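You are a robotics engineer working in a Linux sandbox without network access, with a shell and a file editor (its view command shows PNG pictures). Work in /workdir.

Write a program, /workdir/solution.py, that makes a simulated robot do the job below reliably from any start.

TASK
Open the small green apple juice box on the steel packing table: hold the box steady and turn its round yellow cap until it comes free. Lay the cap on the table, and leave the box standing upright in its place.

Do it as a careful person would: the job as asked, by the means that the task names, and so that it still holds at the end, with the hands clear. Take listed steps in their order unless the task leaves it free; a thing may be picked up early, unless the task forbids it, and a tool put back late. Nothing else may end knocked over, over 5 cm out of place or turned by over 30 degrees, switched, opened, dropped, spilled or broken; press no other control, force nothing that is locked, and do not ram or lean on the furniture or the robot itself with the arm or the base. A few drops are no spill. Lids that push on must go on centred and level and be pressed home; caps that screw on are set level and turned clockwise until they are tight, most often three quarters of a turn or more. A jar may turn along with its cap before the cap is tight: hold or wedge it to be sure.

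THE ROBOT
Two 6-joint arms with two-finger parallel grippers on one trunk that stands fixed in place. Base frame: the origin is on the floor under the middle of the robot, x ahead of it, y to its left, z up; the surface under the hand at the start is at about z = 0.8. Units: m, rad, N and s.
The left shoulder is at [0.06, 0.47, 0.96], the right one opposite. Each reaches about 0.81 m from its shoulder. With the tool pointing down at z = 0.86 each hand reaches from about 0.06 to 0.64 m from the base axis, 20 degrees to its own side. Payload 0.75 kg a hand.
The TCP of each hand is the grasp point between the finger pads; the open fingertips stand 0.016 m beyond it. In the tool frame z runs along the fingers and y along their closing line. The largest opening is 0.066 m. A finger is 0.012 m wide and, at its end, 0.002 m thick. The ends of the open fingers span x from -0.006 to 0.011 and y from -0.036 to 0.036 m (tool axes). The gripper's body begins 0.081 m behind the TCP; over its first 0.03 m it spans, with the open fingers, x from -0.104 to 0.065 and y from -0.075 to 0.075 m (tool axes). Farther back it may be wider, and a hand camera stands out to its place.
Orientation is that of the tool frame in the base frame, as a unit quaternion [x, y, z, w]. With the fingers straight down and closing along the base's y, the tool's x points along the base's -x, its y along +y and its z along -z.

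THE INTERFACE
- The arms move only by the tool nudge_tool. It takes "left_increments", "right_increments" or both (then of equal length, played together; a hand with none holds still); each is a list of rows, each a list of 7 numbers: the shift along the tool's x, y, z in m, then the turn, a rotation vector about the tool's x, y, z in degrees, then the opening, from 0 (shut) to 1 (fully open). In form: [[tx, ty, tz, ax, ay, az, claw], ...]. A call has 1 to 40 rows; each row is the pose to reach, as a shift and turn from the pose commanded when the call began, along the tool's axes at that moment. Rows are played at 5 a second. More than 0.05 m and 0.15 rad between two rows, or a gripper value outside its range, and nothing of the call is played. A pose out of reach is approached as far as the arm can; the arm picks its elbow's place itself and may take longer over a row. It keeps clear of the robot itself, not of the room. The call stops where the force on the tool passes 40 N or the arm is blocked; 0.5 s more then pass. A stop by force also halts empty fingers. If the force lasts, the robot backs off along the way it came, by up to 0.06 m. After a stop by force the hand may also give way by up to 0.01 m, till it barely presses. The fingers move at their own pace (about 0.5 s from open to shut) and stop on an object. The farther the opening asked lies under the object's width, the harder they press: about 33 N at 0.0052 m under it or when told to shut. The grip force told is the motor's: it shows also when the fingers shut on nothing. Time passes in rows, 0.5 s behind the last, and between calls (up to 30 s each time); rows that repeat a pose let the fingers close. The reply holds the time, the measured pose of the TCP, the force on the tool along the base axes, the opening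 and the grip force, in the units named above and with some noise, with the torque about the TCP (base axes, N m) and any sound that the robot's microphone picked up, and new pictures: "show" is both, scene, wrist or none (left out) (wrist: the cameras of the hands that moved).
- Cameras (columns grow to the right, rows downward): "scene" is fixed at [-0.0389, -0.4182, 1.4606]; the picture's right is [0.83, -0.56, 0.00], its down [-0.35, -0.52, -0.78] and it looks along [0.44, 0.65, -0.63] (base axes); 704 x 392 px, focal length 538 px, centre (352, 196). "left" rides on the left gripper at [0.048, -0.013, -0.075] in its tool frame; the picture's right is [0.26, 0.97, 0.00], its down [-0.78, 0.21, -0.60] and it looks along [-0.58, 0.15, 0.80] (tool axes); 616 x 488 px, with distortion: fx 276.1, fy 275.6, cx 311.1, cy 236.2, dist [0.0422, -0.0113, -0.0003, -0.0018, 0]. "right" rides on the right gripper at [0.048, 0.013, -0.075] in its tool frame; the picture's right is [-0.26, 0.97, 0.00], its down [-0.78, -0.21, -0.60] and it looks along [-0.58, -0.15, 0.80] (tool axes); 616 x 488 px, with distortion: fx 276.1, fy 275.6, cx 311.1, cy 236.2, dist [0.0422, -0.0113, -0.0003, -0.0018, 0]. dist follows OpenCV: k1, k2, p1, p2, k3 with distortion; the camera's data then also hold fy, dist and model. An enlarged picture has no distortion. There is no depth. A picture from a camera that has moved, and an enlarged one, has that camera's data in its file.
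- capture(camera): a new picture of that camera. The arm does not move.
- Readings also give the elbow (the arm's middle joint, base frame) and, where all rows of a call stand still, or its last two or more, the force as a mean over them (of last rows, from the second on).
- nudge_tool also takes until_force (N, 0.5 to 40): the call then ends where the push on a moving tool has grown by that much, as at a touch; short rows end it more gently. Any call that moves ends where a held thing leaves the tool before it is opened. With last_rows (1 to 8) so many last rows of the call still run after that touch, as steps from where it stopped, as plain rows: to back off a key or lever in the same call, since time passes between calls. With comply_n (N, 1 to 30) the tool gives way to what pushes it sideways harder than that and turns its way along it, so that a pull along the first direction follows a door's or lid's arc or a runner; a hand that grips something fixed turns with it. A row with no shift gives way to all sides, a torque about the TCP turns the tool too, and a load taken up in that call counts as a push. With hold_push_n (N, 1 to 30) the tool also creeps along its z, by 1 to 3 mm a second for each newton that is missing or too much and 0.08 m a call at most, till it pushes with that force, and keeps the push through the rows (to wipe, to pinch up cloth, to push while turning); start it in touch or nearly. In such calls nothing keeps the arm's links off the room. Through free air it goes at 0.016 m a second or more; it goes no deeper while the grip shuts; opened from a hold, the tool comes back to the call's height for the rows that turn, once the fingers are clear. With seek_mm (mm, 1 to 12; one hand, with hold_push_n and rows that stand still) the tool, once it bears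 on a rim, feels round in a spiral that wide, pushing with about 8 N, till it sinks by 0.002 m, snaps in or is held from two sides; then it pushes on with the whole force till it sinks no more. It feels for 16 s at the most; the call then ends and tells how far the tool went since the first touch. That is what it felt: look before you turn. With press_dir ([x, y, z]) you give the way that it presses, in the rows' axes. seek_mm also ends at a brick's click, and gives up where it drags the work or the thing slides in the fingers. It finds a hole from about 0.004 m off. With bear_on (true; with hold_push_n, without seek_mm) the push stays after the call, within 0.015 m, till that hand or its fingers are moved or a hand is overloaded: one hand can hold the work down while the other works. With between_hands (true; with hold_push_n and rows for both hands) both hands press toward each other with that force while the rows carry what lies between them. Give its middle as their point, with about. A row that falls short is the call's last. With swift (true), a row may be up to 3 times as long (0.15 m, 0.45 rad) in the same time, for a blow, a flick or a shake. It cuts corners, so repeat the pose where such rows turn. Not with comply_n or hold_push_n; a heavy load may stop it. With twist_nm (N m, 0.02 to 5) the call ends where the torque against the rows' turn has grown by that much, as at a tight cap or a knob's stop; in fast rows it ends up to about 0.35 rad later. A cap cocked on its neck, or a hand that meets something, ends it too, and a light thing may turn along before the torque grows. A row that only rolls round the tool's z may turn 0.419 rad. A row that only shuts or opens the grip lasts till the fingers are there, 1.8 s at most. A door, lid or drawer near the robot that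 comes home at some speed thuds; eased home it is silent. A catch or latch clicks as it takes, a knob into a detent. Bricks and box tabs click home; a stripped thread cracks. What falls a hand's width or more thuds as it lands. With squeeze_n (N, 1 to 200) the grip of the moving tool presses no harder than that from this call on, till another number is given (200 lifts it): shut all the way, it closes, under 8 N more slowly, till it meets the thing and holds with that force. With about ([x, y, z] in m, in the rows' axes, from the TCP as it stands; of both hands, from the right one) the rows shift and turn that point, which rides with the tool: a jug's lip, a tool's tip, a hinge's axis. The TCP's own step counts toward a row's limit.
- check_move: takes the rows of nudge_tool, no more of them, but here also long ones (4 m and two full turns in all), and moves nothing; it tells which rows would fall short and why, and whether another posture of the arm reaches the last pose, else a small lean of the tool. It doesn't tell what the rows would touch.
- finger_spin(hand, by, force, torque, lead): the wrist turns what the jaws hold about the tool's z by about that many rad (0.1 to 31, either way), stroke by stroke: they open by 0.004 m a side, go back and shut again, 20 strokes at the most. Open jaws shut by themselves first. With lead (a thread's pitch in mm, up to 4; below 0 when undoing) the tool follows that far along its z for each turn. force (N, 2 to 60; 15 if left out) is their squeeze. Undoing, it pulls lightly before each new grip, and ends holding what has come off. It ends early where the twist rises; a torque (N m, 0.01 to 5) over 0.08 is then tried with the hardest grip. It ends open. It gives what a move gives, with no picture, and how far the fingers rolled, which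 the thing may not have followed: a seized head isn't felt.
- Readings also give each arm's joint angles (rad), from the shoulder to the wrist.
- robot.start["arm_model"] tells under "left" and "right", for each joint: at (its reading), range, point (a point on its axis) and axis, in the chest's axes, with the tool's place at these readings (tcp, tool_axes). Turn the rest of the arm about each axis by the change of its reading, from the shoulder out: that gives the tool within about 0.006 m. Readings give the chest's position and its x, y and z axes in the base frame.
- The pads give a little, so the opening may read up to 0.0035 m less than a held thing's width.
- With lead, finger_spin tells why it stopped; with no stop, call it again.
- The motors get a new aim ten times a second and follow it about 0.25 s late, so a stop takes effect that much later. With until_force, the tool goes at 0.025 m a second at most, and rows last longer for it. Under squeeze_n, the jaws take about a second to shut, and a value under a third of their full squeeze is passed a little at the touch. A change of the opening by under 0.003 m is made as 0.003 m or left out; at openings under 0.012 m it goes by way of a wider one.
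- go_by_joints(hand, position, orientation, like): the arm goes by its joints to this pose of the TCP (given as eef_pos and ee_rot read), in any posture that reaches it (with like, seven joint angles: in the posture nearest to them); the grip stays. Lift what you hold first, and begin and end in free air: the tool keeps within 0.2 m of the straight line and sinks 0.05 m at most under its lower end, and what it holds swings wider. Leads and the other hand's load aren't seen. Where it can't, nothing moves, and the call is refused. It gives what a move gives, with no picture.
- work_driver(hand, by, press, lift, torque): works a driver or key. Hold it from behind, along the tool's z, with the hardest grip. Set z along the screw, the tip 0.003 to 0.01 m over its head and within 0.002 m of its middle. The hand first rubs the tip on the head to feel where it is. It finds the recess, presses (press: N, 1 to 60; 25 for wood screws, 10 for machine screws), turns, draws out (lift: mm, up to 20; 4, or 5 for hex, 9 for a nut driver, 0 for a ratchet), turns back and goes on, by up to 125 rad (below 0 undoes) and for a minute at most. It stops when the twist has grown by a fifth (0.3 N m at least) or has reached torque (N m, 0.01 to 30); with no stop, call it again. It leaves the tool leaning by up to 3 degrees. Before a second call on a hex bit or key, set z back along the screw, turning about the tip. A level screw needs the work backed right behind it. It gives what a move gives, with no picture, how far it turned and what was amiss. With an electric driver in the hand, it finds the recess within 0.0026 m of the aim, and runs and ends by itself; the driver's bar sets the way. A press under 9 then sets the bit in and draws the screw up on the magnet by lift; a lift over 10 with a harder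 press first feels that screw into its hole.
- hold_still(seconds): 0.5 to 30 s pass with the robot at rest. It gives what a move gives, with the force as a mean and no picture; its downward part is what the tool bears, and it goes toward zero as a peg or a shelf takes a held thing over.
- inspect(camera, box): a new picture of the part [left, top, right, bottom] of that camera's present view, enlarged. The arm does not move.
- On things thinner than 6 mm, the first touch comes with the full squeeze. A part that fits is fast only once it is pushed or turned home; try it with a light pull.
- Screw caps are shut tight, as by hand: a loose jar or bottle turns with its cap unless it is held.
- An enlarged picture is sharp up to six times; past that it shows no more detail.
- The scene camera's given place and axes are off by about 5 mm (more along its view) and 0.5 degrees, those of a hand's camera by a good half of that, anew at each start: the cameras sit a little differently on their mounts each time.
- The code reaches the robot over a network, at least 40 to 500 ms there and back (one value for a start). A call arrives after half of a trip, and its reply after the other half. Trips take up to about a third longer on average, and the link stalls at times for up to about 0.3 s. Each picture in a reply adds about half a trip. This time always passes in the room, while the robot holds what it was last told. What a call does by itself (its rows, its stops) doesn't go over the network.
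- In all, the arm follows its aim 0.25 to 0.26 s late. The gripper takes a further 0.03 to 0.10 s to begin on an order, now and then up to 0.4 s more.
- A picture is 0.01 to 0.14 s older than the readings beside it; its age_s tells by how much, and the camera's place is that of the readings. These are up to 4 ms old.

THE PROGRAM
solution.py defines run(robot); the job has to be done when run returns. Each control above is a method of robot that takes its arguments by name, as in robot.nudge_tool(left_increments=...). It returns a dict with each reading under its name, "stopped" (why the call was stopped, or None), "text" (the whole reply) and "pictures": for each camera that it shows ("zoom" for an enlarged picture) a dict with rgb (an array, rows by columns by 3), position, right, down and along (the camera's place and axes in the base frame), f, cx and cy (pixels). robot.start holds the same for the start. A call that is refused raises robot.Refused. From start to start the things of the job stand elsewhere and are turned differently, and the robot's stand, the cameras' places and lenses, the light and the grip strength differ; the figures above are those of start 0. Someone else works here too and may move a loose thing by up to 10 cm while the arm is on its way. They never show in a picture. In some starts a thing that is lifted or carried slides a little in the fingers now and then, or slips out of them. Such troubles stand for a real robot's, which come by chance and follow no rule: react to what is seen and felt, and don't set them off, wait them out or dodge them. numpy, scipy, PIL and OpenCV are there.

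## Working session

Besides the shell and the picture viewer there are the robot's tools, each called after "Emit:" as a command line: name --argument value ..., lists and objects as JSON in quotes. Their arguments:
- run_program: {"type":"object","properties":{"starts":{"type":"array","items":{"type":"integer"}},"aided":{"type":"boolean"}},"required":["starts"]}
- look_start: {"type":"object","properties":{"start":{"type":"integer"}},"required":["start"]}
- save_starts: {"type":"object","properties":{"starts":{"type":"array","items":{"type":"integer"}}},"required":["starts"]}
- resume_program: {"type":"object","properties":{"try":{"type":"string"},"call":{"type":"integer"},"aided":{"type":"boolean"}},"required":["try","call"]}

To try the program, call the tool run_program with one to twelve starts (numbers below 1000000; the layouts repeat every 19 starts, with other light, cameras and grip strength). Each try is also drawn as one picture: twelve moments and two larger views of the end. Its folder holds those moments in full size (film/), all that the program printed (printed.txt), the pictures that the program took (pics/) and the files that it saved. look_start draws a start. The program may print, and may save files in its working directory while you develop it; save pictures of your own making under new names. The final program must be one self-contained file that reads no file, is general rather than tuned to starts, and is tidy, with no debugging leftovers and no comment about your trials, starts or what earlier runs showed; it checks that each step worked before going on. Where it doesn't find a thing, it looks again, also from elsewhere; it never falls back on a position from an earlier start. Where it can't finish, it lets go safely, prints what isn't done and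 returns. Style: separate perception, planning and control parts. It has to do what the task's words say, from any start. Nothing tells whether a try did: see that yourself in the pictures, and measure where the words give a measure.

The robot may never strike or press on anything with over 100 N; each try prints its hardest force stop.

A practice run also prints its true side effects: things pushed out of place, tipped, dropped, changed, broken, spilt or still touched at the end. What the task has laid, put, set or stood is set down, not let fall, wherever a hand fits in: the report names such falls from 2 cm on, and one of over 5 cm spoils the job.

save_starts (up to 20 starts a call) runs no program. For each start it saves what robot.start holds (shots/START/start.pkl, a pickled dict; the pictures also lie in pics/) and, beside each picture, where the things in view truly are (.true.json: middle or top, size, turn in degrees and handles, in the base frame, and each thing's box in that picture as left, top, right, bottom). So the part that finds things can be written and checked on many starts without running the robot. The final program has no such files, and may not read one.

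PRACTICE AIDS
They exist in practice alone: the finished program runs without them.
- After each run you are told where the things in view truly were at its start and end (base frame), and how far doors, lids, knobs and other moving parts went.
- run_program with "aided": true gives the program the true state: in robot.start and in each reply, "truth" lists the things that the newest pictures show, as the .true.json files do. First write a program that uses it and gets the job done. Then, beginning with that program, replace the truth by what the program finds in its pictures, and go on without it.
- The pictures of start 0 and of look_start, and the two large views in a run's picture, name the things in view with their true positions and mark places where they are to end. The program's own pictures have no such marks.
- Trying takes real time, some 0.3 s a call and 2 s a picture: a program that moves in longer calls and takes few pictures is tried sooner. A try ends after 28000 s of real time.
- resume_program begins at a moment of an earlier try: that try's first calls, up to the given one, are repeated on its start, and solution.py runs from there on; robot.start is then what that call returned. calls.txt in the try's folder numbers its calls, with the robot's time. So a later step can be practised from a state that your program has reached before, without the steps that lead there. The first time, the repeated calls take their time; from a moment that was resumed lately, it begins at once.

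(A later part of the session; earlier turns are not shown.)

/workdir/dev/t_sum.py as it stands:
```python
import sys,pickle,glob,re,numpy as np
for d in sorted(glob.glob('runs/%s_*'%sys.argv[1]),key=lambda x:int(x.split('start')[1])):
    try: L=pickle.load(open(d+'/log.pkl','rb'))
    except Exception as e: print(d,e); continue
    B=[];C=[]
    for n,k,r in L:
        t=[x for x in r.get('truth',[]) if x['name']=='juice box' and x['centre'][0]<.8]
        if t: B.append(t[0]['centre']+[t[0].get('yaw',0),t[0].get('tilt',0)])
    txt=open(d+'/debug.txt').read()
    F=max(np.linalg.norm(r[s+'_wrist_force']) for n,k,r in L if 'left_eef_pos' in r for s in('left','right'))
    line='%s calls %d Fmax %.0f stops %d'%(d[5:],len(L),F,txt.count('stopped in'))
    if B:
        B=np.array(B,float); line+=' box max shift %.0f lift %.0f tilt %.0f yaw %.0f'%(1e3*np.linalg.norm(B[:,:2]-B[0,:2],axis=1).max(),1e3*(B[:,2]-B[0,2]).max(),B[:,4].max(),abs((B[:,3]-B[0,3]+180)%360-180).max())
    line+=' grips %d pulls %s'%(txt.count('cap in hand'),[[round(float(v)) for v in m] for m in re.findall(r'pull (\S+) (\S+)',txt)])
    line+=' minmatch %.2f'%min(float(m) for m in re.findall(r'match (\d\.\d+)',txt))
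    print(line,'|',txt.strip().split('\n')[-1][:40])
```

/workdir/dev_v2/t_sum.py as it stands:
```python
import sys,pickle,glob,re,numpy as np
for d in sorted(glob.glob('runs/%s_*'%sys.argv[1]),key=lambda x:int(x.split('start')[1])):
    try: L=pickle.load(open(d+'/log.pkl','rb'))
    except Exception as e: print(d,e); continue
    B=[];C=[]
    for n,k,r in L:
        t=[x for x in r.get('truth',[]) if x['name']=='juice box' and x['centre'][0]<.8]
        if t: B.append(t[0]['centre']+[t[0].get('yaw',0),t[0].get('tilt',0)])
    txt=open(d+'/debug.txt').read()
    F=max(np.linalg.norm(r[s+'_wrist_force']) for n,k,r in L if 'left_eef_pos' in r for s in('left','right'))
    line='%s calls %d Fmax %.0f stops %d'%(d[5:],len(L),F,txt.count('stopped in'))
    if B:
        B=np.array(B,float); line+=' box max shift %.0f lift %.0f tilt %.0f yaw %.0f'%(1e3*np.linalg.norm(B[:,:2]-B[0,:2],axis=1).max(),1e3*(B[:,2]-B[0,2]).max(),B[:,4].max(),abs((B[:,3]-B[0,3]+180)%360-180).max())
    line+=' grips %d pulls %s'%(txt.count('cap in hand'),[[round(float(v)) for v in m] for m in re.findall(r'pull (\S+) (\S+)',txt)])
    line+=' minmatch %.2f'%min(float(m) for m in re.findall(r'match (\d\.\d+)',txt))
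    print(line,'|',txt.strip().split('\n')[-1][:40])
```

Emit:
run_program --starts '[3004,3023,3042,3061,3080,3099,3019,3038,3057,3020,3039,3058]'

```text
start 3004: the program ran to its end; ended at 110 s after 101 calls; force stops 3, the hardest at 40 N; side effects: none; picture: runs/019_start3004/film.png
truly, at the start (base frame, m): juice box middle [0.453, 0.08, 0.859], turned -12.0 degrees; lid middle [0.453, 0.08, 0.916], turned -12.0 degrees; void slip middle [0.51, -0.12, 0.8], its own corners [[0.468, -0.06, 0.8], [0.477, -0.185, 0.8], [0.552, -0.18, 0.8], [0.543, -0.055, 0.8]], 100% lying open; label roll middle [0.58, -0.1, 0.838], turned -90.0 degrees; packing slip middle [0.52, 0.02, 0.8], turned -90.0 degrees; rubber stamp middle [0.51, 0.12, 0.839], turned -90.0 degrees; tare key middle [0.517, 0.22, 0.841], slid to -0.0 (shut 0.0, open 0.002); marker pen middle [0.472, 0.3, 0.809], turned -90.0 degrees; print key middle [0.677, 0.005, 0.89], slid to -0.0 (shut 0.0, open 0.002); nut bag middle [0.6, -0.28, 0.815]; ink pad middle [0.715, -0.135, 0.808], turned -90.0 degrees; label printer middle [0.727, 0.04, 0.844], turned -90.0 degrees
truly, at the end (base frame, m): juice box middle [0.454, 0.083, 0.859], turned -12.0 degrees; void slip middle [0.51, -0.12, 0.8], its own corners [[0.468, -0.06, 0.8], [0.477, -0.185, 0.8], [0.552, -0.18, 0.8], [0.543, -0.055, 0.8]], 100% lying open; label roll middle [0.58, -0.1, 0.838], turned -90.0 degrees; packing slip middle [0.52, 0.02, 0.8], turned -90.0 degrees; rubber stamp middle [0.51, 0.12, 0.839], turned -90.0 degrees; lid middle [0.354, 0.236, 0.805], turned -13.0 degrees; tare key middle [0.517, 0.22, 0.841], slid to -0.0 (shut 0.0, open 0.002); print key middle [0.677, 0.005, 0.89],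 slid to -0.0 (shut 0.0, open 0.002); marker pen middle [0.472, 0.3, 0.809], turned -90.0 degrees; nut bag middle [0.6, -0.28, 0.815]; ink pad middle [0.715, -0.135, 0.808], turned -90.0 degrees; label printer middle [0.727, 0.04, 0.844], turned -90.0 degrees
truly, parts that move: tare key slides from 0 (shut) to 2 (open) mm: -0 at the start, -0 to -0 on the way, -0 at the end; print key slides from 0 (shut) to 2 (open) mm: -0 at the start, -0 to -0 on the way, -0 at the end; printer lid turns from 0 (shut) to 100 (open) degrees: -0 at the start, -0 to -0 on the way, -0 at the end; long parcel carton right flap turns from 90 (shut) to -10 (open) degrees: 0 at the start, 0 to 0 on the way, 0 at the end
Done: the box stands open in its place and its cap lies on the table.

start 3023: the program ran to its end; ended at 114 s after 85 calls; force stops 0; side effects: none; picture: runs/019_start3023/film.png
truly, at the start (base frame, m): juice box middle [0.453, 0.08, 0.859], turned -12.0 degrees; lid middle [0.453, 0.08, 0.916], turned -12.0 degrees; tare key middle [0.517, 0.22, 0.841], slid to -0.0 (shut 0.0, open 0.002); marker pen middle [0.472, 0.3, 0.809], turned -90.0 degrees; rubber stamp middle [0.51, 0.12, 0.839], turned -90.0 degrees; void slip middle [0.51, -0.12, 0.8], its own corners [[0.468, -0.06, 0.8], [0.477, -0.185, 0.8], [0.552, -0.18, 0.8], [0.543, -0.055, 0.8]], 100% lying open; packing slip middle [0.52, 0.02, 0.8], turned -90.0 degrees; label roll middle [0.58, -0.1, 0.838], turned -90.0 degrees; parcel scale middle [0.638, 0.3, 0.826], turned -90.0 degrees; long parcel carton right flap middle [0.397, 0.661, 1.049], turned to 0.0 degrees (shut 90.0, open -10.0)
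truly, at the end (base frame, m): juice box middle [0.453, 0.086, 0.859], turned -13.0 degrees; lid middle [0.35, 0.237, 0.805], turned -13.0 degrees; tare key middle [0.517, 0.22, 0.841], slid to -0.0 (shut 0.0, open 0.002); marker pen middle [0.472, 0.3, 0.809], turned -90.0 degrees; rubber stamp middle [0.51, 0.12, 0.839], turned -90.0 degrees; void slip middle [0.51, -0.12, 0.8], its own corners [[0.468, -0.06, 0.8], [0.477, -0.185, 0.8], [0.552, -0.18, 0.8], [0.543, -0.055, 0.8]], 100% lying open; packing slip middle [0.52, 0.02, 0.8], turned -90.0 degrees; label roll middle [0.58, -0.1, 0.838], turned -90.0 degrees; parcel scale middle [0.638, 0.3, 0.826], turned -90.0 degrees; long parcel carton right flap middle [0.397, 0.661, 1.049], turned to 0.0 degrees (shut 90.0, open -10.0); print key middle [0.677, 0.005, 0.89], slid to -0.0 (shut 0.0, open 0.002)
truly, parts that move: tare key slides from 0 (shut) to 2 (open) mm: -0 at the start, -0 to -0 on the way, -0 at the end; long parcel carton right flap turns from 90 (shut) to -10 (open) degrees: 0 at the start, 0 to 0 on the way, 0 at the end; print key slides from 0 (shut) to 2 (open) mm: -0 at the start, -0 to -0 on the way, -0 at the end; printer lid turns from 0 (shut) to 100 (open) degrees: -0 at the start, -0 to -0 on the way, -0 at the end
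Done: the box stands open in its place and its cap lies on the table.

start 3042: the program ran to its end; ended at 112 s after 87 calls; force stops 0; side effects: none; picture: runs/019_start3042/film.png
truly, at the start (base frame, m): juice box middle [0.453, 0.08, 0.859], turned -12.0 degrees; lid middle [0.453, 0.08, 0.916], turned -12.0 degrees; void slip middle [0.51, -0.12, 0.8], its own corners [[0.468, -0.06, 0.8], [0.477, -0.185, 0.8], [0.552, -0.18, 0.8], [0.543, -0.055, 0.8]], 100% lying open; tare key middle [0.517, 0.22, 0.841], slid to -0.0 (shut 0.0, open 0.002); marker pen middle [0.472, 0.3, 0.809], turned -90.0 degrees; label roll middle [0.58, -0.1, 0.838], turned -90.0 degrees; packing slip middle [0.52, 0.02, 0.8], turned -90.0 degrees; rubber stamp middle [0.51, 0.12, 0.839], turned -90.0 degrees; nut bag middle [0.6, -0.28, 0.815]; print key middle [0.677, 0.005, 0.89], slid to -0.0 (shut 0.0, open 0.002); parcel scale middle [0.638, 0.3, 0.826], turned -90.0 degrees; long parcel carton right flap middle [0.397, 0.661, 1.049], turned to 0.0 degrees (shut 90.0, open -10.0); ink pad middle [0.715, -0.135, 0.808], turned -90.0 degrees; label printer middle [0.727, 0.04, 0.844], turned -90.0 degrees
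truly, at the end (base frame, m): juice box middle [0.453, 0.085, 0.859], turned -12.0 degrees; lid middle [0.35, 0.224, 0.805], turned -17.0 degrees; void slip middle [0.51, -0.12, 0.8], its own corners [[0.468, -0.06, 0.8], [0.477, -0.185, 0.8], [0.552, -0.18, 0.8], [0.543, -0.055, 0.8]], 100% lying open; tare key middle [0.517, 0.22, 0.841], slid to -0.0 (shut 0.0, open 0.002); label roll middle [0.58, -0.1, 0.838], turned -90.0 degrees; marker pen middle [0.472, 0.3, 0.809], turned -90.0 degrees; packing slip middle [0.52, 0.02, 0.8], turned -90.0 degrees; rubber stamp middle [0.51, 0.12, 0.839], turned -90.0 degrees; nut bag middle [0.6, -0.28, 0.815]; print key middle [0.677, 0.005, 0.89], slid to -0.0 (shut 0.0, open 0.002); parcel scale middle [0.638, 0.3, 0.826], turned -90.0 degrees; long parcel carton right flap middle [0.397, 0.661, 1.049], turned to 0.0 degrees (shut 90.0, open -10.0); ink pad middle [0.715, -0.135, 0.808], turned -90.0 degrees; label printer middle [0.727, 0.04, 0.844], turned -90.0 degrees
truly, parts that move: tare key slides from 0 (shut) to 2 (open) mm: -0 at the start, -0 to -0 on the way, -0 at the end; print key slides from 0 (shut) to 2 (open) mm: -0 at the start, -0 to -0 on the way, -0 at the end; long parcel carton right flap turns from 90 (shut) to -10 (open) degrees: 0 at the start, 0 to 0 on the way, 0 at the end; printer lid turns from 0 (shut) to 100 (open) degrees: -0 at the start, -0 to -0 on the way, -0 at the end
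Done: the box stands open in its place and its cap lies on the table.

start 3061: the program ran to its end; ended at 117 s after 87 calls; force stops 0; side effects: none; picture: runs/019_start3061/film.png
truly, at the start (base frame, m): juice box middle [0.453, 0.08, 0.859], turned -12.0 degrees; lid middle [0.453, 0.08, 0.916], turned -12.0 degrees; tare key middle [0.517, 0.22, 0.841], slid to -0.0 (shut 0.0, open 0.002); rubber stamp middle [0.51, 0.12, 0.839], turned -90.0 degrees; void slip middle [0.51, -0.12, 0.8], its own corners [[0.468, -0.06, 0.8], [0.477, -0.185, 0.8], [0.552, -0.18, 0.8], [0.543, -0.055, 0.8]], 100% lying open; marker pen middle [0.472, 0.3, 0.809], turned -90.0 degrees; packing slip middle [0.52, 0.02, 0.8], turned -90.0 degrees; label roll middle [0.58, -0.1, 0.838], turned -90.0 degrees; print key middle [0.677, 0.005, 0.89], slid to -0.0 (shut 0.0, open 0.002); parcel scale middle [0.638, 0.3, 0.826], turned -90.0 degrees
truly, at the end (base frame, m): juice box middle [0.456, 0.083, 0.859], turned -13.0 degrees; lid middle [0.351, 0.23, 0.805], turned -11.0 degrees; tare key middle [0.517, 0.22, 0.841], slid to -0.0 (shut 0.0, open 0.002); void slip middle [0.51, -0.12, 0.8], its own corners [[0.468, -0.06, 0.8], [0.477, -0.185, 0.8], [0.552, -0.18, 0.8], [0.543, -0.055, 0.8]], 100% lying open; packing slip middle [0.52, 0.02, 0.8], turned -90.0 degrees; rubber stamp middle [0.51, 0.12, 0.839], turned -90.0 degrees; marker pen middle [0.472, 0.3, 0.809], turned -90.0 degrees; label roll middle [0.58, -0.1, 0.838], turned -90.0 degrees; print key middle [0.677, 0.005, 0.89], slid to -0.0 (shut 0.0, open 0.002); parcel scale middle [0.638, 0.3, 0.826], turned -90.0 degrees
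truly, parts that move: tare key slides from 0 (shut) to 2 (open) mm: -0 at the start, -0 to -0 on the way, -0 at the end; print key slides from 0 (shut) to 2 (open) mm: -0 at the start, -0 to -0 on the way, -0 at the end; printer lid turns from 0 (shut) to 100 (open) degrees: -0 at the start, -0 to -0 on the way, -0 at the end; long parcel carton right flap turns from 90 (shut) to -10 (open) degrees: 0 at the start, 0 to 0 on the way, 0 at the end
Done: the box stands open in its place and its cap lies on the table.

start 3080: the program ran to its end; ended at 102 s after 82 calls; force stops 0; side effects: none; picture: runs/019_start3080/film.png
truly, at the start (base frame, m): juice box middle [0.453, 0.08, 0.859], turned -12.0 degrees; lid middle [0.453, 0.08, 0.916], turned -12.0 degrees; tare key middle [0.517, 0.22, 0.841], slid to -0.0 (shut 0.0, open 0.002); void slip middle [0.51, -0.12, 0.8], its own corners [[0.468, -0.06, 0.8], [0.477, -0.185, 0.8], [0.552, -0.18, 0.8], [0.543, -0.055, 0.8]], 100% lying open; packing slip middle [0.52, 0.02, 0.8], turned -90.0 degrees; rubber stamp middle [0.51, 0.12, 0.839], turned -90.0 degrees; marker pen middle [0.472, 0.3, 0.809], turned -90.0 degrees; label roll middle [0.58, -0.1, 0.838], turned -90.0 degrees; print key middle [0.677, 0.005, 0.89], slid to -0.0 (shut 0.0, open 0.002)
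truly, at the end (base frame, m): juice box middle [0.451, 0.085, 0.859], turned -16.0 degrees; lid middle [0.354, 0.239, 0.805], turned -13.0 degrees; void slip middle [0.51, -0.12, 0.8], its own corners [[0.468, -0.06, 0.8], [0.477, -0.185, 0.8], [0.552, -0.18, 0.8], [0.543, -0.055, 0.8]], 100% lying open; packing slip middle [0.52, 0.02, 0.8], turned -90.0 degrees; tare key middle [0.517, 0.22, 0.841], slid to -0.0 (shut 0.0, open 0.002); rubber stamp middle [0.51, 0.12, 0.839], turned -90.0 degrees; marker pen middle [0.472, 0.3, 0.809], turned -90.0 degrees; label roll middle [0.58, -0.1, 0.838], turned -90.0 degrees; print key middle [0.677, 0.005, 0.89], slid to -0.0 (shut 0.0, open 0.002)
truly, parts that move: tare key slides from 0 (shut) to 2 (open) mm: -0 at the start, -0 to -0 on the way, -0 at the end; print key slides from 0 (shut) to 2 (open) mm: -0 at the start, -0 to -0 on the way, -0 at the end; printer lid turns from 0 (shut) to 100 (open) degrees: -0 at the start, -0 to -0 on the way, -0 at the end; long parcel carton right flap turns from 90 (shut) to -10 (open) degrees: 0 at the start, 0 to 0 on the way, 0 at the end
Not done: leaving the box upright in its place (a hand cannot get back).

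start 3099: the program ran to its end; ended at 118 s after 105 calls; force stops 1, the hardest at 40 N; side effects: none; picture: runs/019_start3099/film.png
truly, at the start (base frame, m): juice box middle [0.453, 0.08, 0.859], turned -12.0 degrees; lid middle [0.453, 0.08, 0.916], turned -12.0 degrees; tare key middle [0.517, 0.22, 0.841], slid to -0.0 (shut 0.0, open 0.002); marker pen middle [0.472, 0.3, 0.809], turned -90.0 degrees; rubber stamp middle [0.51, 0.12, 0.839], turned -90.0 degrees; void slip middle [0.51, -0.12, 0.8], its own corners [[0.468, -0.06, 0.8], [0.477, -0.185, 0.8], [0.552, -0.18, 0.8], [0.543, -0.055, 0.8]], 100% lying open; packing slip middle [0.52, 0.02, 0.8], turned -90.0 degrees; label roll middle [0.58, -0.1, 0.838], turned -90.0 degrees; parcel scale middle [0.638, 0.3, 0.826], turned -90.0 degrees; long parcel carton right flap middle [0.397, 0.661, 1.049], turned to 0.0 degrees (shut 90.0, open -10.0); print key middle [0.677, 0.005, 0.89], slid to -0.0 (shut 0.0, open 0.002)
truly, at the end (base frame, m): juice box middle [0.452, 0.075, 0.859], turned -13.0 degrees; lid middle [0.357, 0.23, 0.805], turned -12.0 degrees; tare key middle [0.517, 0.22, 0.841], slid to -0.0 (shut 0.0, open 0.002); marker pen middle [0.472, 0.3, 0.809], turned -90.0 degrees; void slip middle [0.51, -0.12, 0.8], its own corners [[0.468, -0.06, 0.8], [0.477, -0.185, 0.8], [0.552, -0.18, 0.8], [0.543, -0.055, 0.8]], 100% lying open; rubber stamp middle [0.51, 0.12, 0.839], turned -90.0 degrees; packing slip middle [0.52, 0.02, 0.8], turned -90.0 degrees; label roll middle [0.58, -0.1, 0.838], turned -90.0 degrees; parcel scale middle [0.638, 0.3, 0.826], turned -90.0 degrees; long parcel carton right flap middle [0.397, 0.661, 1.049], turned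 to 0.0 degrees (shut 90.0, open -10.0); print key middle [0.677, 0.005, 0.89], slid to -0.0 (shut 0.0, open 0.002); nut bag middle [0.6, -0.28, 0.815]
truly, parts that move: tare key slides from 0 (shut) to 2 (open) mm: -0 at the start, -0 to -0 on the way, -0 at the end; long parcel carton right flap turns from 90 (shut) to -10 (open) degrees: 0 at the start, 0 to 0 on the way, 0 at the end; print key slides from 0 (shut) to 2 (open) mm: -0 at the start, -0 to -0 on the way, -0 at the end; printer lid turns from 0 (shut) to 100 (open) degrees: -0 at the start, -0 to -0 on the way, -0 at the end
Done: the box stands open in its place and its cap lies on the table.

start 3019: the program ran to its end; ended at 119 s after 88 calls; force stops 1, the hardest at 40 N; side effects: none; picture: runs/019_start3019/film.png
truly, at the start (base frame, m): juice box middle [0.432, 0.06, 0.859], turned -106.0 degrees; lid middle [0.432, 0.06, 0.916], turned -106.0 degrees; tare key middle [0.517, 0.22, 0.841], slid to -0.0 (shut 0.0, open 0.002); void slip middle [0.51, -0.12, 0.8], its own corners [[0.468, -0.06, 0.8], [0.477, -0.185, 0.8], [0.552, -0.18, 0.8], [0.543, -0.055, 0.8]], 100% lying open; marker pen middle [0.472, 0.3, 0.809], turned -90.0 degrees; rubber stamp middle [0.51, 0.12, 0.839], turned -90.0 degrees; label roll middle [0.58, -0.1, 0.838], turned -90.0 degrees; packing slip middle [0.52, 0.02, 0.8], turned -90.0 degrees; print key middle [0.677, 0.005, 0.89], slid to -0.0 (shut 0.0, open 0.002); parcel scale middle [0.638, 0.3, 0.826], turned -90.0 degrees; nut bag middle [0.6, -0.28, 0.815]; ink pad middle [0.715, -0.135, 0.808], turned -90.0 degrees; label printer middle [0.727, 0.04, 0.844], turned -90.0 degrees
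truly, at the end (base frame, m): juice box middle [0.433, 0.066, 0.859], turned -101.0 degrees; lid middle [0.349, 0.199, 0.805], turned -90.0 degrees; tare key middle [0.517, 0.22, 0.841], slid to -0.0 (shut 0.0, open 0.002); void slip middle [0.51, -0.12, 0.8], its own corners [[0.468, -0.06, 0.8], [0.477, -0.185, 0.8], [0.552, -0.18, 0.8], [0.543, -0.055, 0.8]], 100% lying open; marker pen middle [0.472, 0.3, 0.809], turned -90.0 degrees; label roll middle [0.58, -0.1, 0.838], turned -90.0 degrees; rubber stamp middle [0.51, 0.12, 0.839], turned -90.0 degrees; packing slip middle [0.52, 0.02, 0.8], turned -90.0 degrees; print key middle [0.677, 0.005, 0.89], slid to -0.0 (shut 0.0, open 0.002); nut bag middle [0.6, -0.28, 0.815]; parcel scale middle [0.638, 0.3, 0.826], turned -90.0 degrees; ink pad middle [0.715, -0.135, 0.808], turned -90.0 degrees; label printer middle [0.727, 0.04, 0.844], turned -90.0 degrees
truly, parts that move: tare key slides from 0 (shut) to 2 (open) mm: -0 at the start, -0 to -0 on the way, -0 at the end; print key slides from 0 (shut) to 2 (open) mm: -0 at the start, -0 to -0 on the way, -0 at the end; printer lid turns from 0 (shut) to 100 (open) degrees: -0 at the start, -0 to -0 on the way, -0 at the end; long parcel carton right flap turns from 90 (shut) to -10 (open) degrees: 0 at the start, 0 to 0 on the way, 0 at the end
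Done: the box stands open in its place and its cap lies on the table.

start 3038: the program ran to its end; ended at 123 s after 98 calls; force stops 0; side effects: none; picture: runs/019_start3038/film.png
truly, at the start (base frame, m): juice box middle [0.432, 0.06, 0.859], turned -106.0 degrees; lid middle [0.432, 0.06, 0.916], turned -106.0 degrees; tare key middle [0.517, 0.22, 0.841], slid to -0.0 (shut 0.0, open 0.002); rubber stamp middle [0.51, 0.12, 0.839], turned -90.0 degrees; marker pen middle [0.472, 0.3, 0.809], turned -90.0 degrees; void slip middle [0.51, -0.12, 0.8], its own corners [[0.468, -0.06, 0.8], [0.477, -0.185, 0.8], [0.552, -0.18, 0.8], [0.543, -0.055, 0.8]], 100% lying open; packing slip middle [0.52, 0.02, 0.8], turned -90.0 degrees; label roll middle [0.58, -0.1, 0.838], turned -90.0 degrees; parcel scale middle [0.638, 0.3, 0.826], turned -90.0 degrees; print key middle [0.677, 0.005, 0.89], slid to -0.0 (shut 0.0, open 0.002)
truly, at the end (base frame, m): juice box middle [0.436, 0.059, 0.859], turned -103.0 degrees; lid middle [0.349, 0.199, 0.805], turned -86.0 degrees; tare key middle [0.517, 0.22, 0.841], slid to -0.0 (shut 0.0, open 0.002); rubber stamp middle [0.51, 0.12, 0.839], turned -90.0 degrees; marker pen middle [0.472, 0.3, 0.809], turned -90.0 degrees; void slip middle [0.51, -0.12, 0.8], its own corners [[0.468, -0.06, 0.8], [0.477, -0.185, 0.8], [0.552, -0.18, 0.8], [0.543, -0.055, 0.8]], 100% lying open; packing slip middle [0.52, 0.02, 0.8], turned -90.0 degrees; label roll middle [0.58, -0.1, 0.838], turned -90.0 degrees; parcel scale middle [0.638, 0.3, 0.826], turned -90.0 degrees; print key middle [0.677, 0.005, 0.89], slid to -0.0 (shut 0.0, open 0.002)
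truly, parts that move: tare key slides from 0 (shut) to 2 (open) mm: -0 at the start, -0 to -0 on the way, -0 at the end; print key slides from 0 (shut) to 2 (open) mm: -0 at the start, -0 to -0 on the way, -0 at the end; printer lid turns from 0 (shut) to 100 (open) degrees: -0 at the start, -0 to -0 on the way, -0 at the end
Done: the box stands open in its place and its cap lies on the table.

start 3057: the program ran to its end; ended at 110 s after 90 calls; force stops 0; side effects: none; picture: runs/019_start3057/film.png
truly, at the start (base frame, m): juice box middle [0.432, 0.06, 0.859], turned -106.0 degrees; lid middle [0.432, 0.06, 0.916], turned -106.0 degrees; tare key middle [0.517, 0.22, 0.841], slid to -0.0 (shut 0.0, open 0.002); marker pen middle [0.472, 0.3, 0.809], turned -90.0 degrees; rubber stamp middle [0.51, 0.12, 0.839], turned -90.0 degrees; void slip middle [0.51, -0.12, 0.8], its own corners [[0.468, -0.06, 0.8], [0.477, -0.185, 0.8], [0.552, -0.18, 0.8], [0.543, -0.055, 0.8]], 100% lying open; packing slip middle [0.52, 0.02, 0.8], turned -90.0 degrees; parcel scale middle [0.638, 0.3, 0.826], turned -90.0 degrees; label roll middle [0.58, -0.1, 0.838], turned -90.0 degrees; print key middle [0.677, 0.005, 0.89], slid to -0.0 (shut 0.0, open 0.002)
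truly, at the end (base frame, m): juice box middle [0.435, 0.061, 0.859], turned -101.0 degrees; lid middle [0.35, 0.205, 0.805], turned -88.0 degrees; tare key middle [0.517, 0.22, 0.841], slid to -0.0 (shut 0.0, open 0.002); marker pen middle [0.472, 0.3, 0.809], turned -90.0 degrees; rubber stamp middle [0.51, 0.12, 0.839], turned -90.0 degrees; void slip middle [0.51, -0.12, 0.8], its own corners [[0.468, -0.06, 0.8], [0.477, -0.185, 0.8], [0.552, -0.18, 0.8], [0.543, -0.055, 0.8]], 100% lying open; packing slip middle [0.52, 0.02, 0.8], turned -90.0 degrees; parcel scale middle [0.638, 0.3, 0.826], turned -90.0 degrees; label roll middle [0.58, -0.1, 0.838], turned -90.0 degrees; print key middle [0.677, 0.005, 0.89], slid to -0.0 (shut 0.0, open 0.002)
truly, parts that move: tare key slides from 0 (shut) to 2 (open) mm: -0 at the start, -0 to -0 on the way, -0 at the end; print key slides from 0 (shut) to 2 (open) mm: -0 at the start, -0 to -0 on the way, -0 at the end; printer lid turns from 0 (shut) to 100 (open) degrees: -0 at the start, -0 to -0 on the way, -0 at the end; long parcel carton right flap turns from 90 (shut) to -10 (open) degrees: 0 at the start, 0 to 0 on the way, 0 at the end
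Done: the box stands open in its place and its cap lies on the table.

start 3020: the program ran to its end; ended at 114 s after 82 calls; force stops 0; side effects: none; picture: runs/019_start3020/film.png
truly, at the start (base frame, m): juice box middle [0.39, -0.03, 0.859], turned -54.0 degrees; lid middle [0.39, -0.03, 0.916], turned -54.0 degrees; nut bag middle [0.6, -0.23, 0.815]; rubber stamp middle [0.51, 0.17, 0.839], turned -90.0 degrees; void slip middle [0.51, -0.07, 0.8], its own corners [[0.468, -0.01, 0.8], [0.477, -0.135, 0.8], [0.552, -0.13, 0.8], [0.543, -0.005, 0.8]], 100% lying open; tare key middle [0.517, 0.27, 0.841], slid to -0.0 (shut 0.0, open 0.002); label roll middle [0.58, -0.05, 0.838], turned -90.0 degrees; packing slip middle [0.52, 0.07, 0.8], turned -90.0 degrees; marker pen middle [0.472, 0.35, 0.809], turned -90.0 degrees; tape gun roll middle [0.575, -0.54, 0.888], turned to -0.0 degrees (shut 0.0, open 360.0); tape gun roller middle [0.518, -0.54, 0.812], turned to 0.0 degrees (shut 0.0, open 360.0); sealer arm middle [0.78, -0.328, 0.917], turned to -22.0 degrees (shut -22.0, open 1.0); ink pad middle [0.715, -0.085, 0.808], turned -90.0 degrees; print key middle [0.677, 0.055, 0.89], slid to -0.0 (shut 0.0, open 0.002); tape gun middle [0.616, -0.54, 0.85], turned 0.0 degrees; sealer timer dial middle [0.731, -0.435, 0.813], turned to 30.0 degrees (shut -90.0, open 90.0)
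truly, at the end (base frame, m): juice box middle [0.393, -0.036, 0.859], turned -57.0 degrees; lid middle [0.391, -0.172, 0.805], turned 156.0 degrees; nut bag middle [0.6, -0.23, 0.815]; rubber stamp middle [0.51, 0.17, 0.839], turned -90.0 degrees; void slip middle [0.51, -0.07, 0.8], its own corners [[0.468, -0.01, 0.8], [0.477, -0.135, 0.8], [0.552, -0.13, 0.8], [0.543, -0.005, 0.8]], 100% lying open; tare key middle [0.517, 0.27, 0.841], slid to -0.0 (shut 0.0, open 0.002); packing slip middle [0.52, 0.07, 0.8], turned -90.0 degrees; label roll middle [0.58, -0.05, 0.838], turned -90.0 degrees; marker pen middle [0.472, 0.35, 0.809], turned -90.0 degrees; tape gun roll middle [0.575, -0.54, 0.888], turned to -0.0 degrees (shut 0.0, open 360.0); tape gun roller middle [0.518, -0.54, 0.812], turned to 0.0 degrees (shut 0.0, open 360.0); sealer arm middle [0.78, -0.328, 0.917], turned to -22.0 degrees (shut -22.0, open 1.0); print key middle [0.677, 0.055, 0.89], slid to -0.0 (shut 0.0, open 0.002); ink pad middle [0.715, -0.085, 0.808], turned -90.0 degrees; tape gun middle [0.616, -0.54, 0.85], turned 0.0 degrees; sealer timer dial middle [0.731, -0.435, 0.813], turned to 30.0 degrees (shut -90.0, open 90.0)
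truly, parts that move: tare key slides from 0 (shut) to 2 (open) mm: -0 at the start, -0 to -0 on the way, -0 at the end; tape gun roll turns from 0 (shut) to 360 (open) degrees: -0 at the start, -0 to -0 on the way, -0 at the end; tape gun roller turns from 0 (shut) to 360 (open) degrees: 0 at the start, 0 to 0 on the way, 0 at the end; sealer arm turns from -22 (shut) to 1 (open) degrees: -22 at the start, -22 to -22 on the way, -22 at the end; print key slides from 0 (shut) to 2 (open) mm: -0 at the start, -0 to -0 on the way, -0 at the end; sealer timer dial turns from -90 (shut) to 90 (open) degrees: 30 at the start, 30 to 30 on the way, 30 at the end; printer lid turns from 0 (shut) to 100 (open) degrees: -0 at the start, -0 to -0 on the way, -0 at the end
Done: the box stands open in its place and its cap lies on the table.

start 3039: the program ran to its end; ended at 103 s after 84 calls; force stops 0; side effects: none; picture: runs/019_start3039/film.png
truly, at the start (base frame, m): juice box middle [0.39, -0.03, 0.859], turned -54.0 degrees; lid middle [0.39, -0.03, 0.916], turned -54.0 degrees; rubber stamp middle [0.51, 0.17, 0.839], turned -90.0 degrees; packing slip middle [0.52, 0.07, 0.8], turned -90.0 degrees; nut bag middle [0.6, -0.23, 0.815]; tare key middle [0.517, 0.27, 0.841], slid to -0.0 (shut 0.0, open 0.002); void slip middle [0.51, -0.07, 0.8], its own corners [[0.468, -0.01, 0.8], [0.477, -0.135, 0.8], [0.552, -0.13, 0.8], [0.543, -0.005, 0.8]], 100% lying open; label roll middle [0.58, -0.05, 0.838], turned -90.0 degrees; marker pen middle [0.472, 0.35, 0.809], turned -90.0 degrees; print key middle [0.677, 0.055, 0.89], slid to -0.0 (shut 0.0, open 0.002); tape gun roll middle [0.575, -0.54, 0.888], turned to -0.0 degrees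 (shut 0.0, open 360.0); tape gun roller middle [0.518, -0.54, 0.812], turned to 0.0 degrees (shut 0.0, open 360.0); ink pad middle [0.715, -0.085, 0.808], turned -90.0 degrees; sealer arm middle [0.78, -0.328, 0.917], turned to -22.0 degrees (shut -22.0, open 1.0); label printer middle [0.727, 0.09, 0.844], turned -90.0 degrees; parcel scale middle [0.638, 0.35, 0.826], turned -90.0 degrees
truly, at the end (base frame, m): juice box middle [0.395, -0.034, 0.859], turned -55.0 degrees; lid middle [0.39, -0.147, 0.805], turned 159.0 degrees; rubber stamp middle [0.51, 0.17, 0.839], turned -90.0 degrees; packing slip middle [0.52, 0.07, 0.8], turned -90.0 degrees; tare key middle [0.517, 0.27, 0.841], slid to -0.0 (shut 0.0, open 0.002); nut bag middle [0.6, -0.23, 0.815]; void slip middle [0.51, -0.07, 0.8], its own corners [[0.468, -0.01, 0.8], [0.477, -0.135, 0.8], [0.552, -0.13, 0.8], [0.543, -0.005, 0.8]], 100% lying open; label roll middle [0.58, -0.05, 0.838], turned -90.0 degrees; marker pen middle [0.472, 0.35, 0.809], turned -90.0 degrees; print key middle [0.677, 0.055, 0.89], slid to -0.0 (shut 0.0, open 0.002); tape gun roll middle [0.575, -0.54, 0.888], turned to -0.0 degrees (shut 0.0, open 360.0); tape gun roller middle [0.518, -0.54, 0.812], turned to 0.0 degrees (shut 0.0, open 360.0); ink pad middle [0.715, -0.085, 0.808], turned -90.0 degrees; sealer arm middle [0.78, -0.328, 0.917], turned to -22.0 degrees (shut -22.0, open 1.0); label printer middle [0.727, 0.09, 0.844], turned -90.0 degrees; parcel scale middle [0.638, 0.35, 0.826], turned -90.0 degrees
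truly, parts that move: tare key slides from 0 (shut) to 2 (open) mm: -0 at the start, -0 to -0 on the way, -0 at the end; print key slides from 0 (shut) to 2 (open) mm: -0 at the start, -0 to -0 on the way, -0 at the end; tape gun roll turns from 0 (shut) to 360 (open) degrees: -0 at the start, -0 to -0 on the way, -0 at the end; tape gun roller turns from 0 (shut) to 360 (open) degrees: 0 at the start, 0 to 0 on the way, 0 at the end; sealer arm turns from -22 (shut) to 1 (open) degrees: -22 at the start, -22 to -22 on the way, -22 at the end; printer lid turns from 0 (shut) to 100 (open) degrees: -0 at the start, -0 to -0 on the way, -0 at the end
Done: the box stands open in its place and its cap lies on the table.

start 3058: the program ran to its end; ended at 102 s after 87 calls; force stops 0; side effects: none; picture: runs/019_start3058/film.png
truly, at the start (base frame, m): juice box middle [0.39, -0.03, 0.859], turned -54.0 degrees; lid middle [0.39, -0.03, 0.916], turned -54.0 degrees; rubber stamp middle [0.51, 0.17, 0.839], turned -90.0 degrees; tare key middle [0.517, 0.27, 0.841], slid to -0.0 (shut 0.0, open 0.002); packing slip middle [0.52, 0.07, 0.8], turned -90.0 degrees; marker pen middle [0.472, 0.35, 0.809], turned -90.0 degrees; void slip middle [0.51, -0.07, 0.8], its own corners [[0.468, -0.01, 0.8], [0.477, -0.135, 0.8], [0.552, -0.13, 0.8], [0.543, -0.005, 0.8]], 100% lying open; label roll middle [0.58, -0.05, 0.838], turned -90.0 degrees; print key middle [0.677, 0.055, 0.89], slid to -0.0 (shut 0.0, open 0.002); label printer middle [0.727, 0.09, 0.844], turned -90.0 degrees; parcel scale middle [0.638, 0.35, 0.826], turned -90.0 degrees
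truly, at the end (base frame, m): juice box middle [0.395, -0.033, 0.859], turned -55.0 degrees; rubber stamp middle [0.51, 0.17, 0.839], turned -90.0 degrees; packing slip middle [0.52, 0.07, 0.8], turned -90.0 degrees; lid middle [0.347, -0.174, 0.805], turned 145.0 degrees; marker pen middle [0.472, 0.35, 0.809], turned -90.0 degrees; void slip middle [0.51, -0.07, 0.8], its own corners [[0.468, -0.01, 0.8], [0.477, -0.135, 0.8], [0.552, -0.13, 0.8], [0.543, -0.005, 0.8]], 100% lying open; label roll middle [0.58, -0.05, 0.838], turned -90.0 degrees; print key middle [0.677, 0.055, 0.89], slid to -0.0 (shut 0.0, open 0.002); label printer middle [0.727, 0.09, 0.844], turned -90.0 degrees; parcel scale middle [0.638, 0.35, 0.826], turned -90.0 degrees
truly, parts that move: tare key slides from 0 (shut) to 2 (open) mm: -0 at the start, -0 to -0 on the way, -0 at the end; print key slides from 0 (shut) to 2 (open) mm: -0 at the start, -0 to -0 on the way, -0 at the end; printer lid turns from 0 (shut) to 100 (open) degrees: -0 at the start, -0 to -0 on the way, -0 at the end; tape gun roller turns from 0 (shut) to 360 (open) degrees: 0 at the start, 0 to 0 on the way, 0 at the end; tape gun roll turns from 0 (shut) to 360 (open) degrees: -0 at the start, -0 to -0 on the way, -0 at the end
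Done: the box stands open in its place and its cap lies on the table.
```

```bash
cd /workdir; python3 dev/t_sum.py 019; grep -h -E "out of reach|refused|stopped" runs/019_*/debug.txt | cut -c1-250 | head
```

```text
019_start3004 calls 102 Fmax 38 stops 3 grips 3 pulls [[13, 0], [19, 0], [31, 0]] minmatch 0.89 | Done: the box stands open in its place a
019_start3019 calls 89 Fmax 35 stops 1 grips 3 pulls [[4, 0], [20, 0], [34, 0]] minmatch 0.87 | Done: the box stands open in its place a
019_start3020 calls 83 Fmax 32 stops 0 grips 3 pulls [[9, 0], [23, 0], [31, 0]] minmatch 0.87 | Done: the box stands open in its place a
019_start3023 calls 86 Fmax 33 stops 0 grips 3 pulls [[16, 0], [20, 0], [30, 0]] minmatch 0.87 | Done: the box stands open in its place a
019_start3038 calls 99 Fmax 27 stops 0 grips 3 pulls [[7, 0], [23, 0], [29, 0]] minmatch 0.88 | Done: the box stands open in its place a
019_start3039 calls 85 Fmax 32 stops 0 grips 3 pulls [[10, 0], [22, 0], [31, 0]] minmatch 0.87 | Done: the box stands open in its place a
019_start3042 calls 88 Fmax 35 stops 0 grips 3 pulls [[13, 0], [19, 0], [35, 0]] minmatch 0.85 | Done: the box stands open in its place a
019_start3057 calls 91 Fmax 38 stops 0 grips 3 pulls [[12, 0], [19, 0], [38, 0]] minmatch 0.83 | Done: the box stands open in its place a
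019_start3058 calls 88 Fmax 34 stops 0 grips 3 pulls [[4, 0], [26, 0], [33, 0]] minmatch 0.87 | Done: the box stands open in its place a
019_start3061 calls 88 Fmax 34 stops 0 grips 3 pulls [[19, 0], [21, 0], [31, 0]] minmatch 0.84 | Done: the box stands open in its place a
019_start3080 calls 82 Fmax 34 stops 0 grips 3 pulls [[9, 0], [19, 0], [32, 0]] minmatch 0.86 | Not done: leaving the box upright in its
019_start3099 calls 106 Fmax 35 stops 1 grips 3 pulls [[5, 0], [22, 0], [32, 0]] minmatch 0.28 | Done: the box stands open in its place a
   #23 t25.2 nudge l n1  p[449.5  79.6 941.9] F[ 19.5 -19.3   1.7] M[0.34, 0.27, -0.01] w45.9 g0 q6 -2.00 stopped in row 1 (left hand): the force on the tool passed its limit at 40 N (the readings are from after the stop); the commanded pose is now t
   #24 t26.4 nudge l n2  p[454.1  75.7 960.5] F[ 16.2 -16.4   1.5] M[0.38, 0.23, 0.03] w45.9 g0 q6 -2.00 stopped in row 2 (left hand): the force on the tool passed its limit at 40 N (the readings are from after the stop); the commanded pose is now th
   #25 t28.4 nudge l n2  p[454.1  75.2 968.4] F[ 5.8 -5.8  4.8] M[0.24, 0.35, -0.06] w45.9 g0 q6 -2.00 stopped in row 2 (left hand): the force on the tool passed its limit at 40 N (the readings are from after the stop); the commanded pose is now the 
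   #45 t57.6 nudge l n1  p[436.9  64.1 930.6] F[-8.1  8.5 -0.1] M[-0.2, -0.25, -0.03] w25.9 g33 q6 -2.01 stopped in row 1 (left hand): the force on the tool passed its limit at 40 N (the readings are from after the stop); the commanded pose is now th
refused it found no way there; nothing moved
   #23 t25.6 nudge l n2  p[446.6  77.4 940.7] F[ 16.7 -17.9   3.1] M[0.39, 0.25, 0.02] w46.0 g0 q6 -1.98 stopped in row 1 (left hand): the force on the tool passed its limit at 40 N (the readings are from after the stop); the commanded pose is now th
```

```bash
cd /workdir && ls && wc -l dev/*.py && cat dev/e_arm.py
```

```text
dev
dev_v1
dev_v2
pics
runs
shots
solution.py
start0
    99 dev/a_head.py
   407 dev/b_see.py
    10 dev/build.py
    11 dev/build_inj.py
    91 dev/c_eyes.py
   176 dev/d_plan.py
    10 dev/data.py
    53 dev/dbg.py
   194 dev/e_arm.py
   316 dev/f_job.py
   143 dev/fit0.py
    76 dev/inject.py
    25 dev/kin.py
    41 dev/m1.py
    45 dev/m2.py
    12 dev/mont.py
    27 dev/p1.py
    30 dev/p2.py
    43 dev/p3.py
    49 dev/probe_lib.py
     8 dev/t_cap.py
    18 dev/t_cap2.py
    17 dev/t_col.py
    10 dev/t_dist.py
     7 dev/t_dump.py
    51 dev/t_fing.py
    14 dev/t_fit.py
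    14 dev/t_fric.py
    11 dev/t_map.py
    13 dev/t_plans.py
    19 dev/t_reach.py
    27 dev/t_see.py
    27 dev/t_servo.py
    44 dev/t_shape.py
    48 dev/t_shape2.py
    45 dev/t_shape3.py
    15 dev/t_slide.py
    17 dev/t_stiff.py
    16 dev/t_sum.py
  2279 total
# ----------------------------------------------------------------------------------------------
# Control
# ----------------------------------------------------------------------------------------------


class Link:
    """Sends orders to the robot and keeps its latest readings."""

    def __init__(self, robot):
        self.robot, self.readings = robot, robot.start

    def order(self, control, **arguments):
        self.readings = getattr(self.robot, control)(**arguments)
        return self.readings


class Arm:
    """One arm. Its joints stick short of their aim, so the commanded pose is kept apart from the read one."""

    SHOULDER = 1
    FRICTION_LAG = np.array([0.0035, 0.017, 0.0, 0.007, 0.005, 0.006, 0.004])
    USUAL_SAG = np.array([0.0, -0.015, 0.0, -0.003, 0.0, 0.0, 0.0])

    def __init__(self, link, side):
        self.link, self.side = link, side
        self.kinematics = Kinematics(link.readings, side)
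        self.rest = self.aim = self.pose
        self.opening = 1.0
        self.sag = self.USUAL_SAG

    def _reading(self, name):
        return np.array(self.link.readings[f"{self.side}_{name}"])

    @property
    def pose(self):
        return Pose(self._reading("eef_pos"), Rotation.from_quat(self._reading("ee_rot")).as_matrix())

    @property
    def angles(self):
        return self._reading("joint angles")

    @property
    def width(self):
        return float(self._reading("gripper_width"))

    @property
    def height(self):
        return self.pose.position[2]

    @property
    def upward_force(self):
        return self._reading("wrist_force")[2]

    def _play(self, path, **options):
        """Play poses as rows; False if the call was stopped or fell short."""
        local = [self.aim.sees(pose) for pose in path]
        rows = [np.r_[pose.position, np.degrees(turn_of(pose.axes)), self.opening].tolist() for pose in local]
        reply = self.link.order("nudge_tool", **{f"{self.side}_increments": rows}, **options)
        done = not reply["stopped"] and "out of reach" not in reply["text"]
        self.aim = path[-1] if done else self.pose
        return done

    def command(self, aim, step=0.025):
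        """Move the commanded pose along a straight line; False if that ended early."""
        first, twist = self.aim, self.aim.twist_to(aim)
        count = int(max(np.linalg.norm(twist[:3]) / step, np.linalg.norm(twist[3:]) / 0.13)) + 1
        path = [first.moved(twist * k / count) for k in range(1, count + 1)]
        return all(self._play(path[k : k + 40]) for k in range(0, count, 40))

    def _joint_change(self, pose):
        """How far each joint has to turn from the read pose to another one, or None."""
        now, then = (self.kinematics.inverse(end, self.angles) for end in (self.pose, pose))
        return None if now is None or then is None else then - now

    def _aim_for(self, target):
        """The command that should bring the read pose to the target, given the friction in each joint."""
        wanted, lag = self._joint_change(target), self._joint_change(self.aim)
        if wanted is None or lag is None:
            return target
        jacobian = self.kinematics.forward(self.angles + wanted)[1]
        stand_in = self._sparing_shoulder(jacobian, wanted[self.SHOULDER])
        way = np.sign(wanted + stand_in)
        lead = self.sag + way * np.clip(way * (lag - self.sag), self.FRICTION_LAG, 1.3 * self.FRICTION_LAG)
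        return target.moved(jacobian @ (stand_in + np.where(np.abs(wanted + stand_in) > 0.0015, lead, lag)))

    def _sparing_shoulder(self, jacobian, wanted):
        """The shoulder sticks most, so for a small turn the other joints stand in and the tool leans a little."""
        others = jacobian * np.array([1, 1, 1, 0.02, 0.02, 0.02])[:, None]
        missing = others[:, self.SHOULDER] * wanted
        others[:, self.SHOULDER] = 0
        change = np.linalg.pinv(others, rcond=1e-3) @ missing
        change[self.SHOULDER] = -wanted
        return change if np.linalg.norm(jacobian[3:] @ change) < 0.022 else np.zeros(7)

    def _learn_sag(self, before):
        """A joint that has just moved lags by its friction; what lag remains is its sag under the arm's weight."""
        moved, lag = self.angles - before, self._joint_change(self.aim)
        if lag is not None:
            sag = np.clip(lag - np.sign(moved) * self.FRICTION_LAG, self.USUAL_SAG - 0.015, self.USUAL_SAG + 0.015)
            self.sag = self.sag + np.where(np.abs(moved) > 0.008, 0.7, 0.0) * (sag - self.sag)

    def reach(self, target, tolerance=0.025, step=0.025):
        """Go to a pose, correcting until the read position is within the tolerance; False if it stays well off."""
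        stops = 0
        for _ in range(5):
            before = self.angles
            if self.command(self._aim_for(target), step):
                self._learn_sag(before)
            else:
                stops += 1
            if self.is_at(target, tolerance) or stops == 3:
                break
        return self.is_at(target, 2.5 * tolerance)

    def is_at(self, target, tolerance):
        error = self.pose.twist_to(target)
        return np.linalg.norm(error[:3]) < tolerance and np.linalg.norm(error[3:]) < 0.025 + 8 * tolerance

    def relax(self, shift=(0.0, 0.0, 0.0)):
        """Just carry the arm's weight where it is; a shift makes it press that way."""
        jacobian = self.kinematics.forward(self.angles)[1]
        return self.command(self.pose.moved(jacobian @ self.sag).shifted(shift))

    def travel(self, target, tolerance=0.025):
        """Go straight to a pose that points down, rolling the way round for which the wrist has room."""
        angles = self.kinematics.from_above(target.shifted(-0.04 * level(self.kinematics.outward(target.position))))
        if angles is not None and abs(angles[6] - self.angles[6]) > 2.0:
            halfway = self.kinematics.forward((self.angles + angles) / 2)[0]
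            self.command(Pose((self.aim.position + target.position) / 2, halfway.axes))
        return self.reach(target, tolerance)

    def rise_to(self, height):
        return self.height > height - 0.015 or self.reach(self.pose.shifted((height - self.height) * UP))

    def touch_down(self):
        """Sink in small steps until the hand bears on something; False if it never does or loses what it holds."""
        free, width, stalled = self.upward_force, self.width, 0
        for _ in range(50):
            height = self.height
            self.command(self.aim.shifted(-0.004 * UP))
            stalled = stalled + 1 if height - self.height < 0.0015 else 0
            if self.width < width - 0.005:
                return False
            if stalled and self.upward_force > max(free, 6) + 6 or stalled > 3:
                self.relax()
                return True
        return False

    def roll(self, angle):
        """Turn the wrist anticlockwise as seen from behind the hand, and tell how far it went."""
        first, done = self.pose, 0.0
        for _ in range(4):
            self.relax(-0.002 * UP)
            through = self.command(self.aim.moved(np.r_[0, 0, 0, (done - angle) * self.aim.axes[:, 2]]))
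            done = -turn_of(first.sees(self.pose).axes)[2]
            if through:
                break
        return done

    def swing_to(self, target, angles):
        """Go by the joints, which may change the arm's posture; False if the robot refuses."""
        try:
            reply = self.link.order(
                "go_by_joints",
                hand=self.side,
                position=target.position.tolist(),
                orientation=Rotation.from_matrix(target.axes).as_quat().tolist(),
                like=angles.tolist(),
            )
        except self.link.robot.Refused as refusal:
            print("refused", refusal)  # DBG
            return False
        self.aim = self.pose if reply["stopped"] else target
        return not reply["stopped"]

    def go_home(self):
        """Rise over the box's height and return to the pose in which the arm began."""
        if self.is_at(self.rest, 0.03):
            return True
        if self.pose.axes[2, 2] < -0.6:
            self.rise_to(TABLE_Z + OVER_BOX + FINGERTIP)
            return self.travel(self.rest)
        self.rise_to(TABLE_Z + SWING_HEIGHT)
        return self.swing_to(self.rest, self.kinematics.angles)

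    def open(self, width=FULL_OPENING):
        self.opening = width / FULL_OPENING
        self._play([self.aim] * 2)

    def grip(self, force):
        """Shut the fingers with a limited force and tell the width they hold."""
        self.opening = 0.0
        self._play([self.aim] * 3, squeeze_n=force)
        return self.width
```

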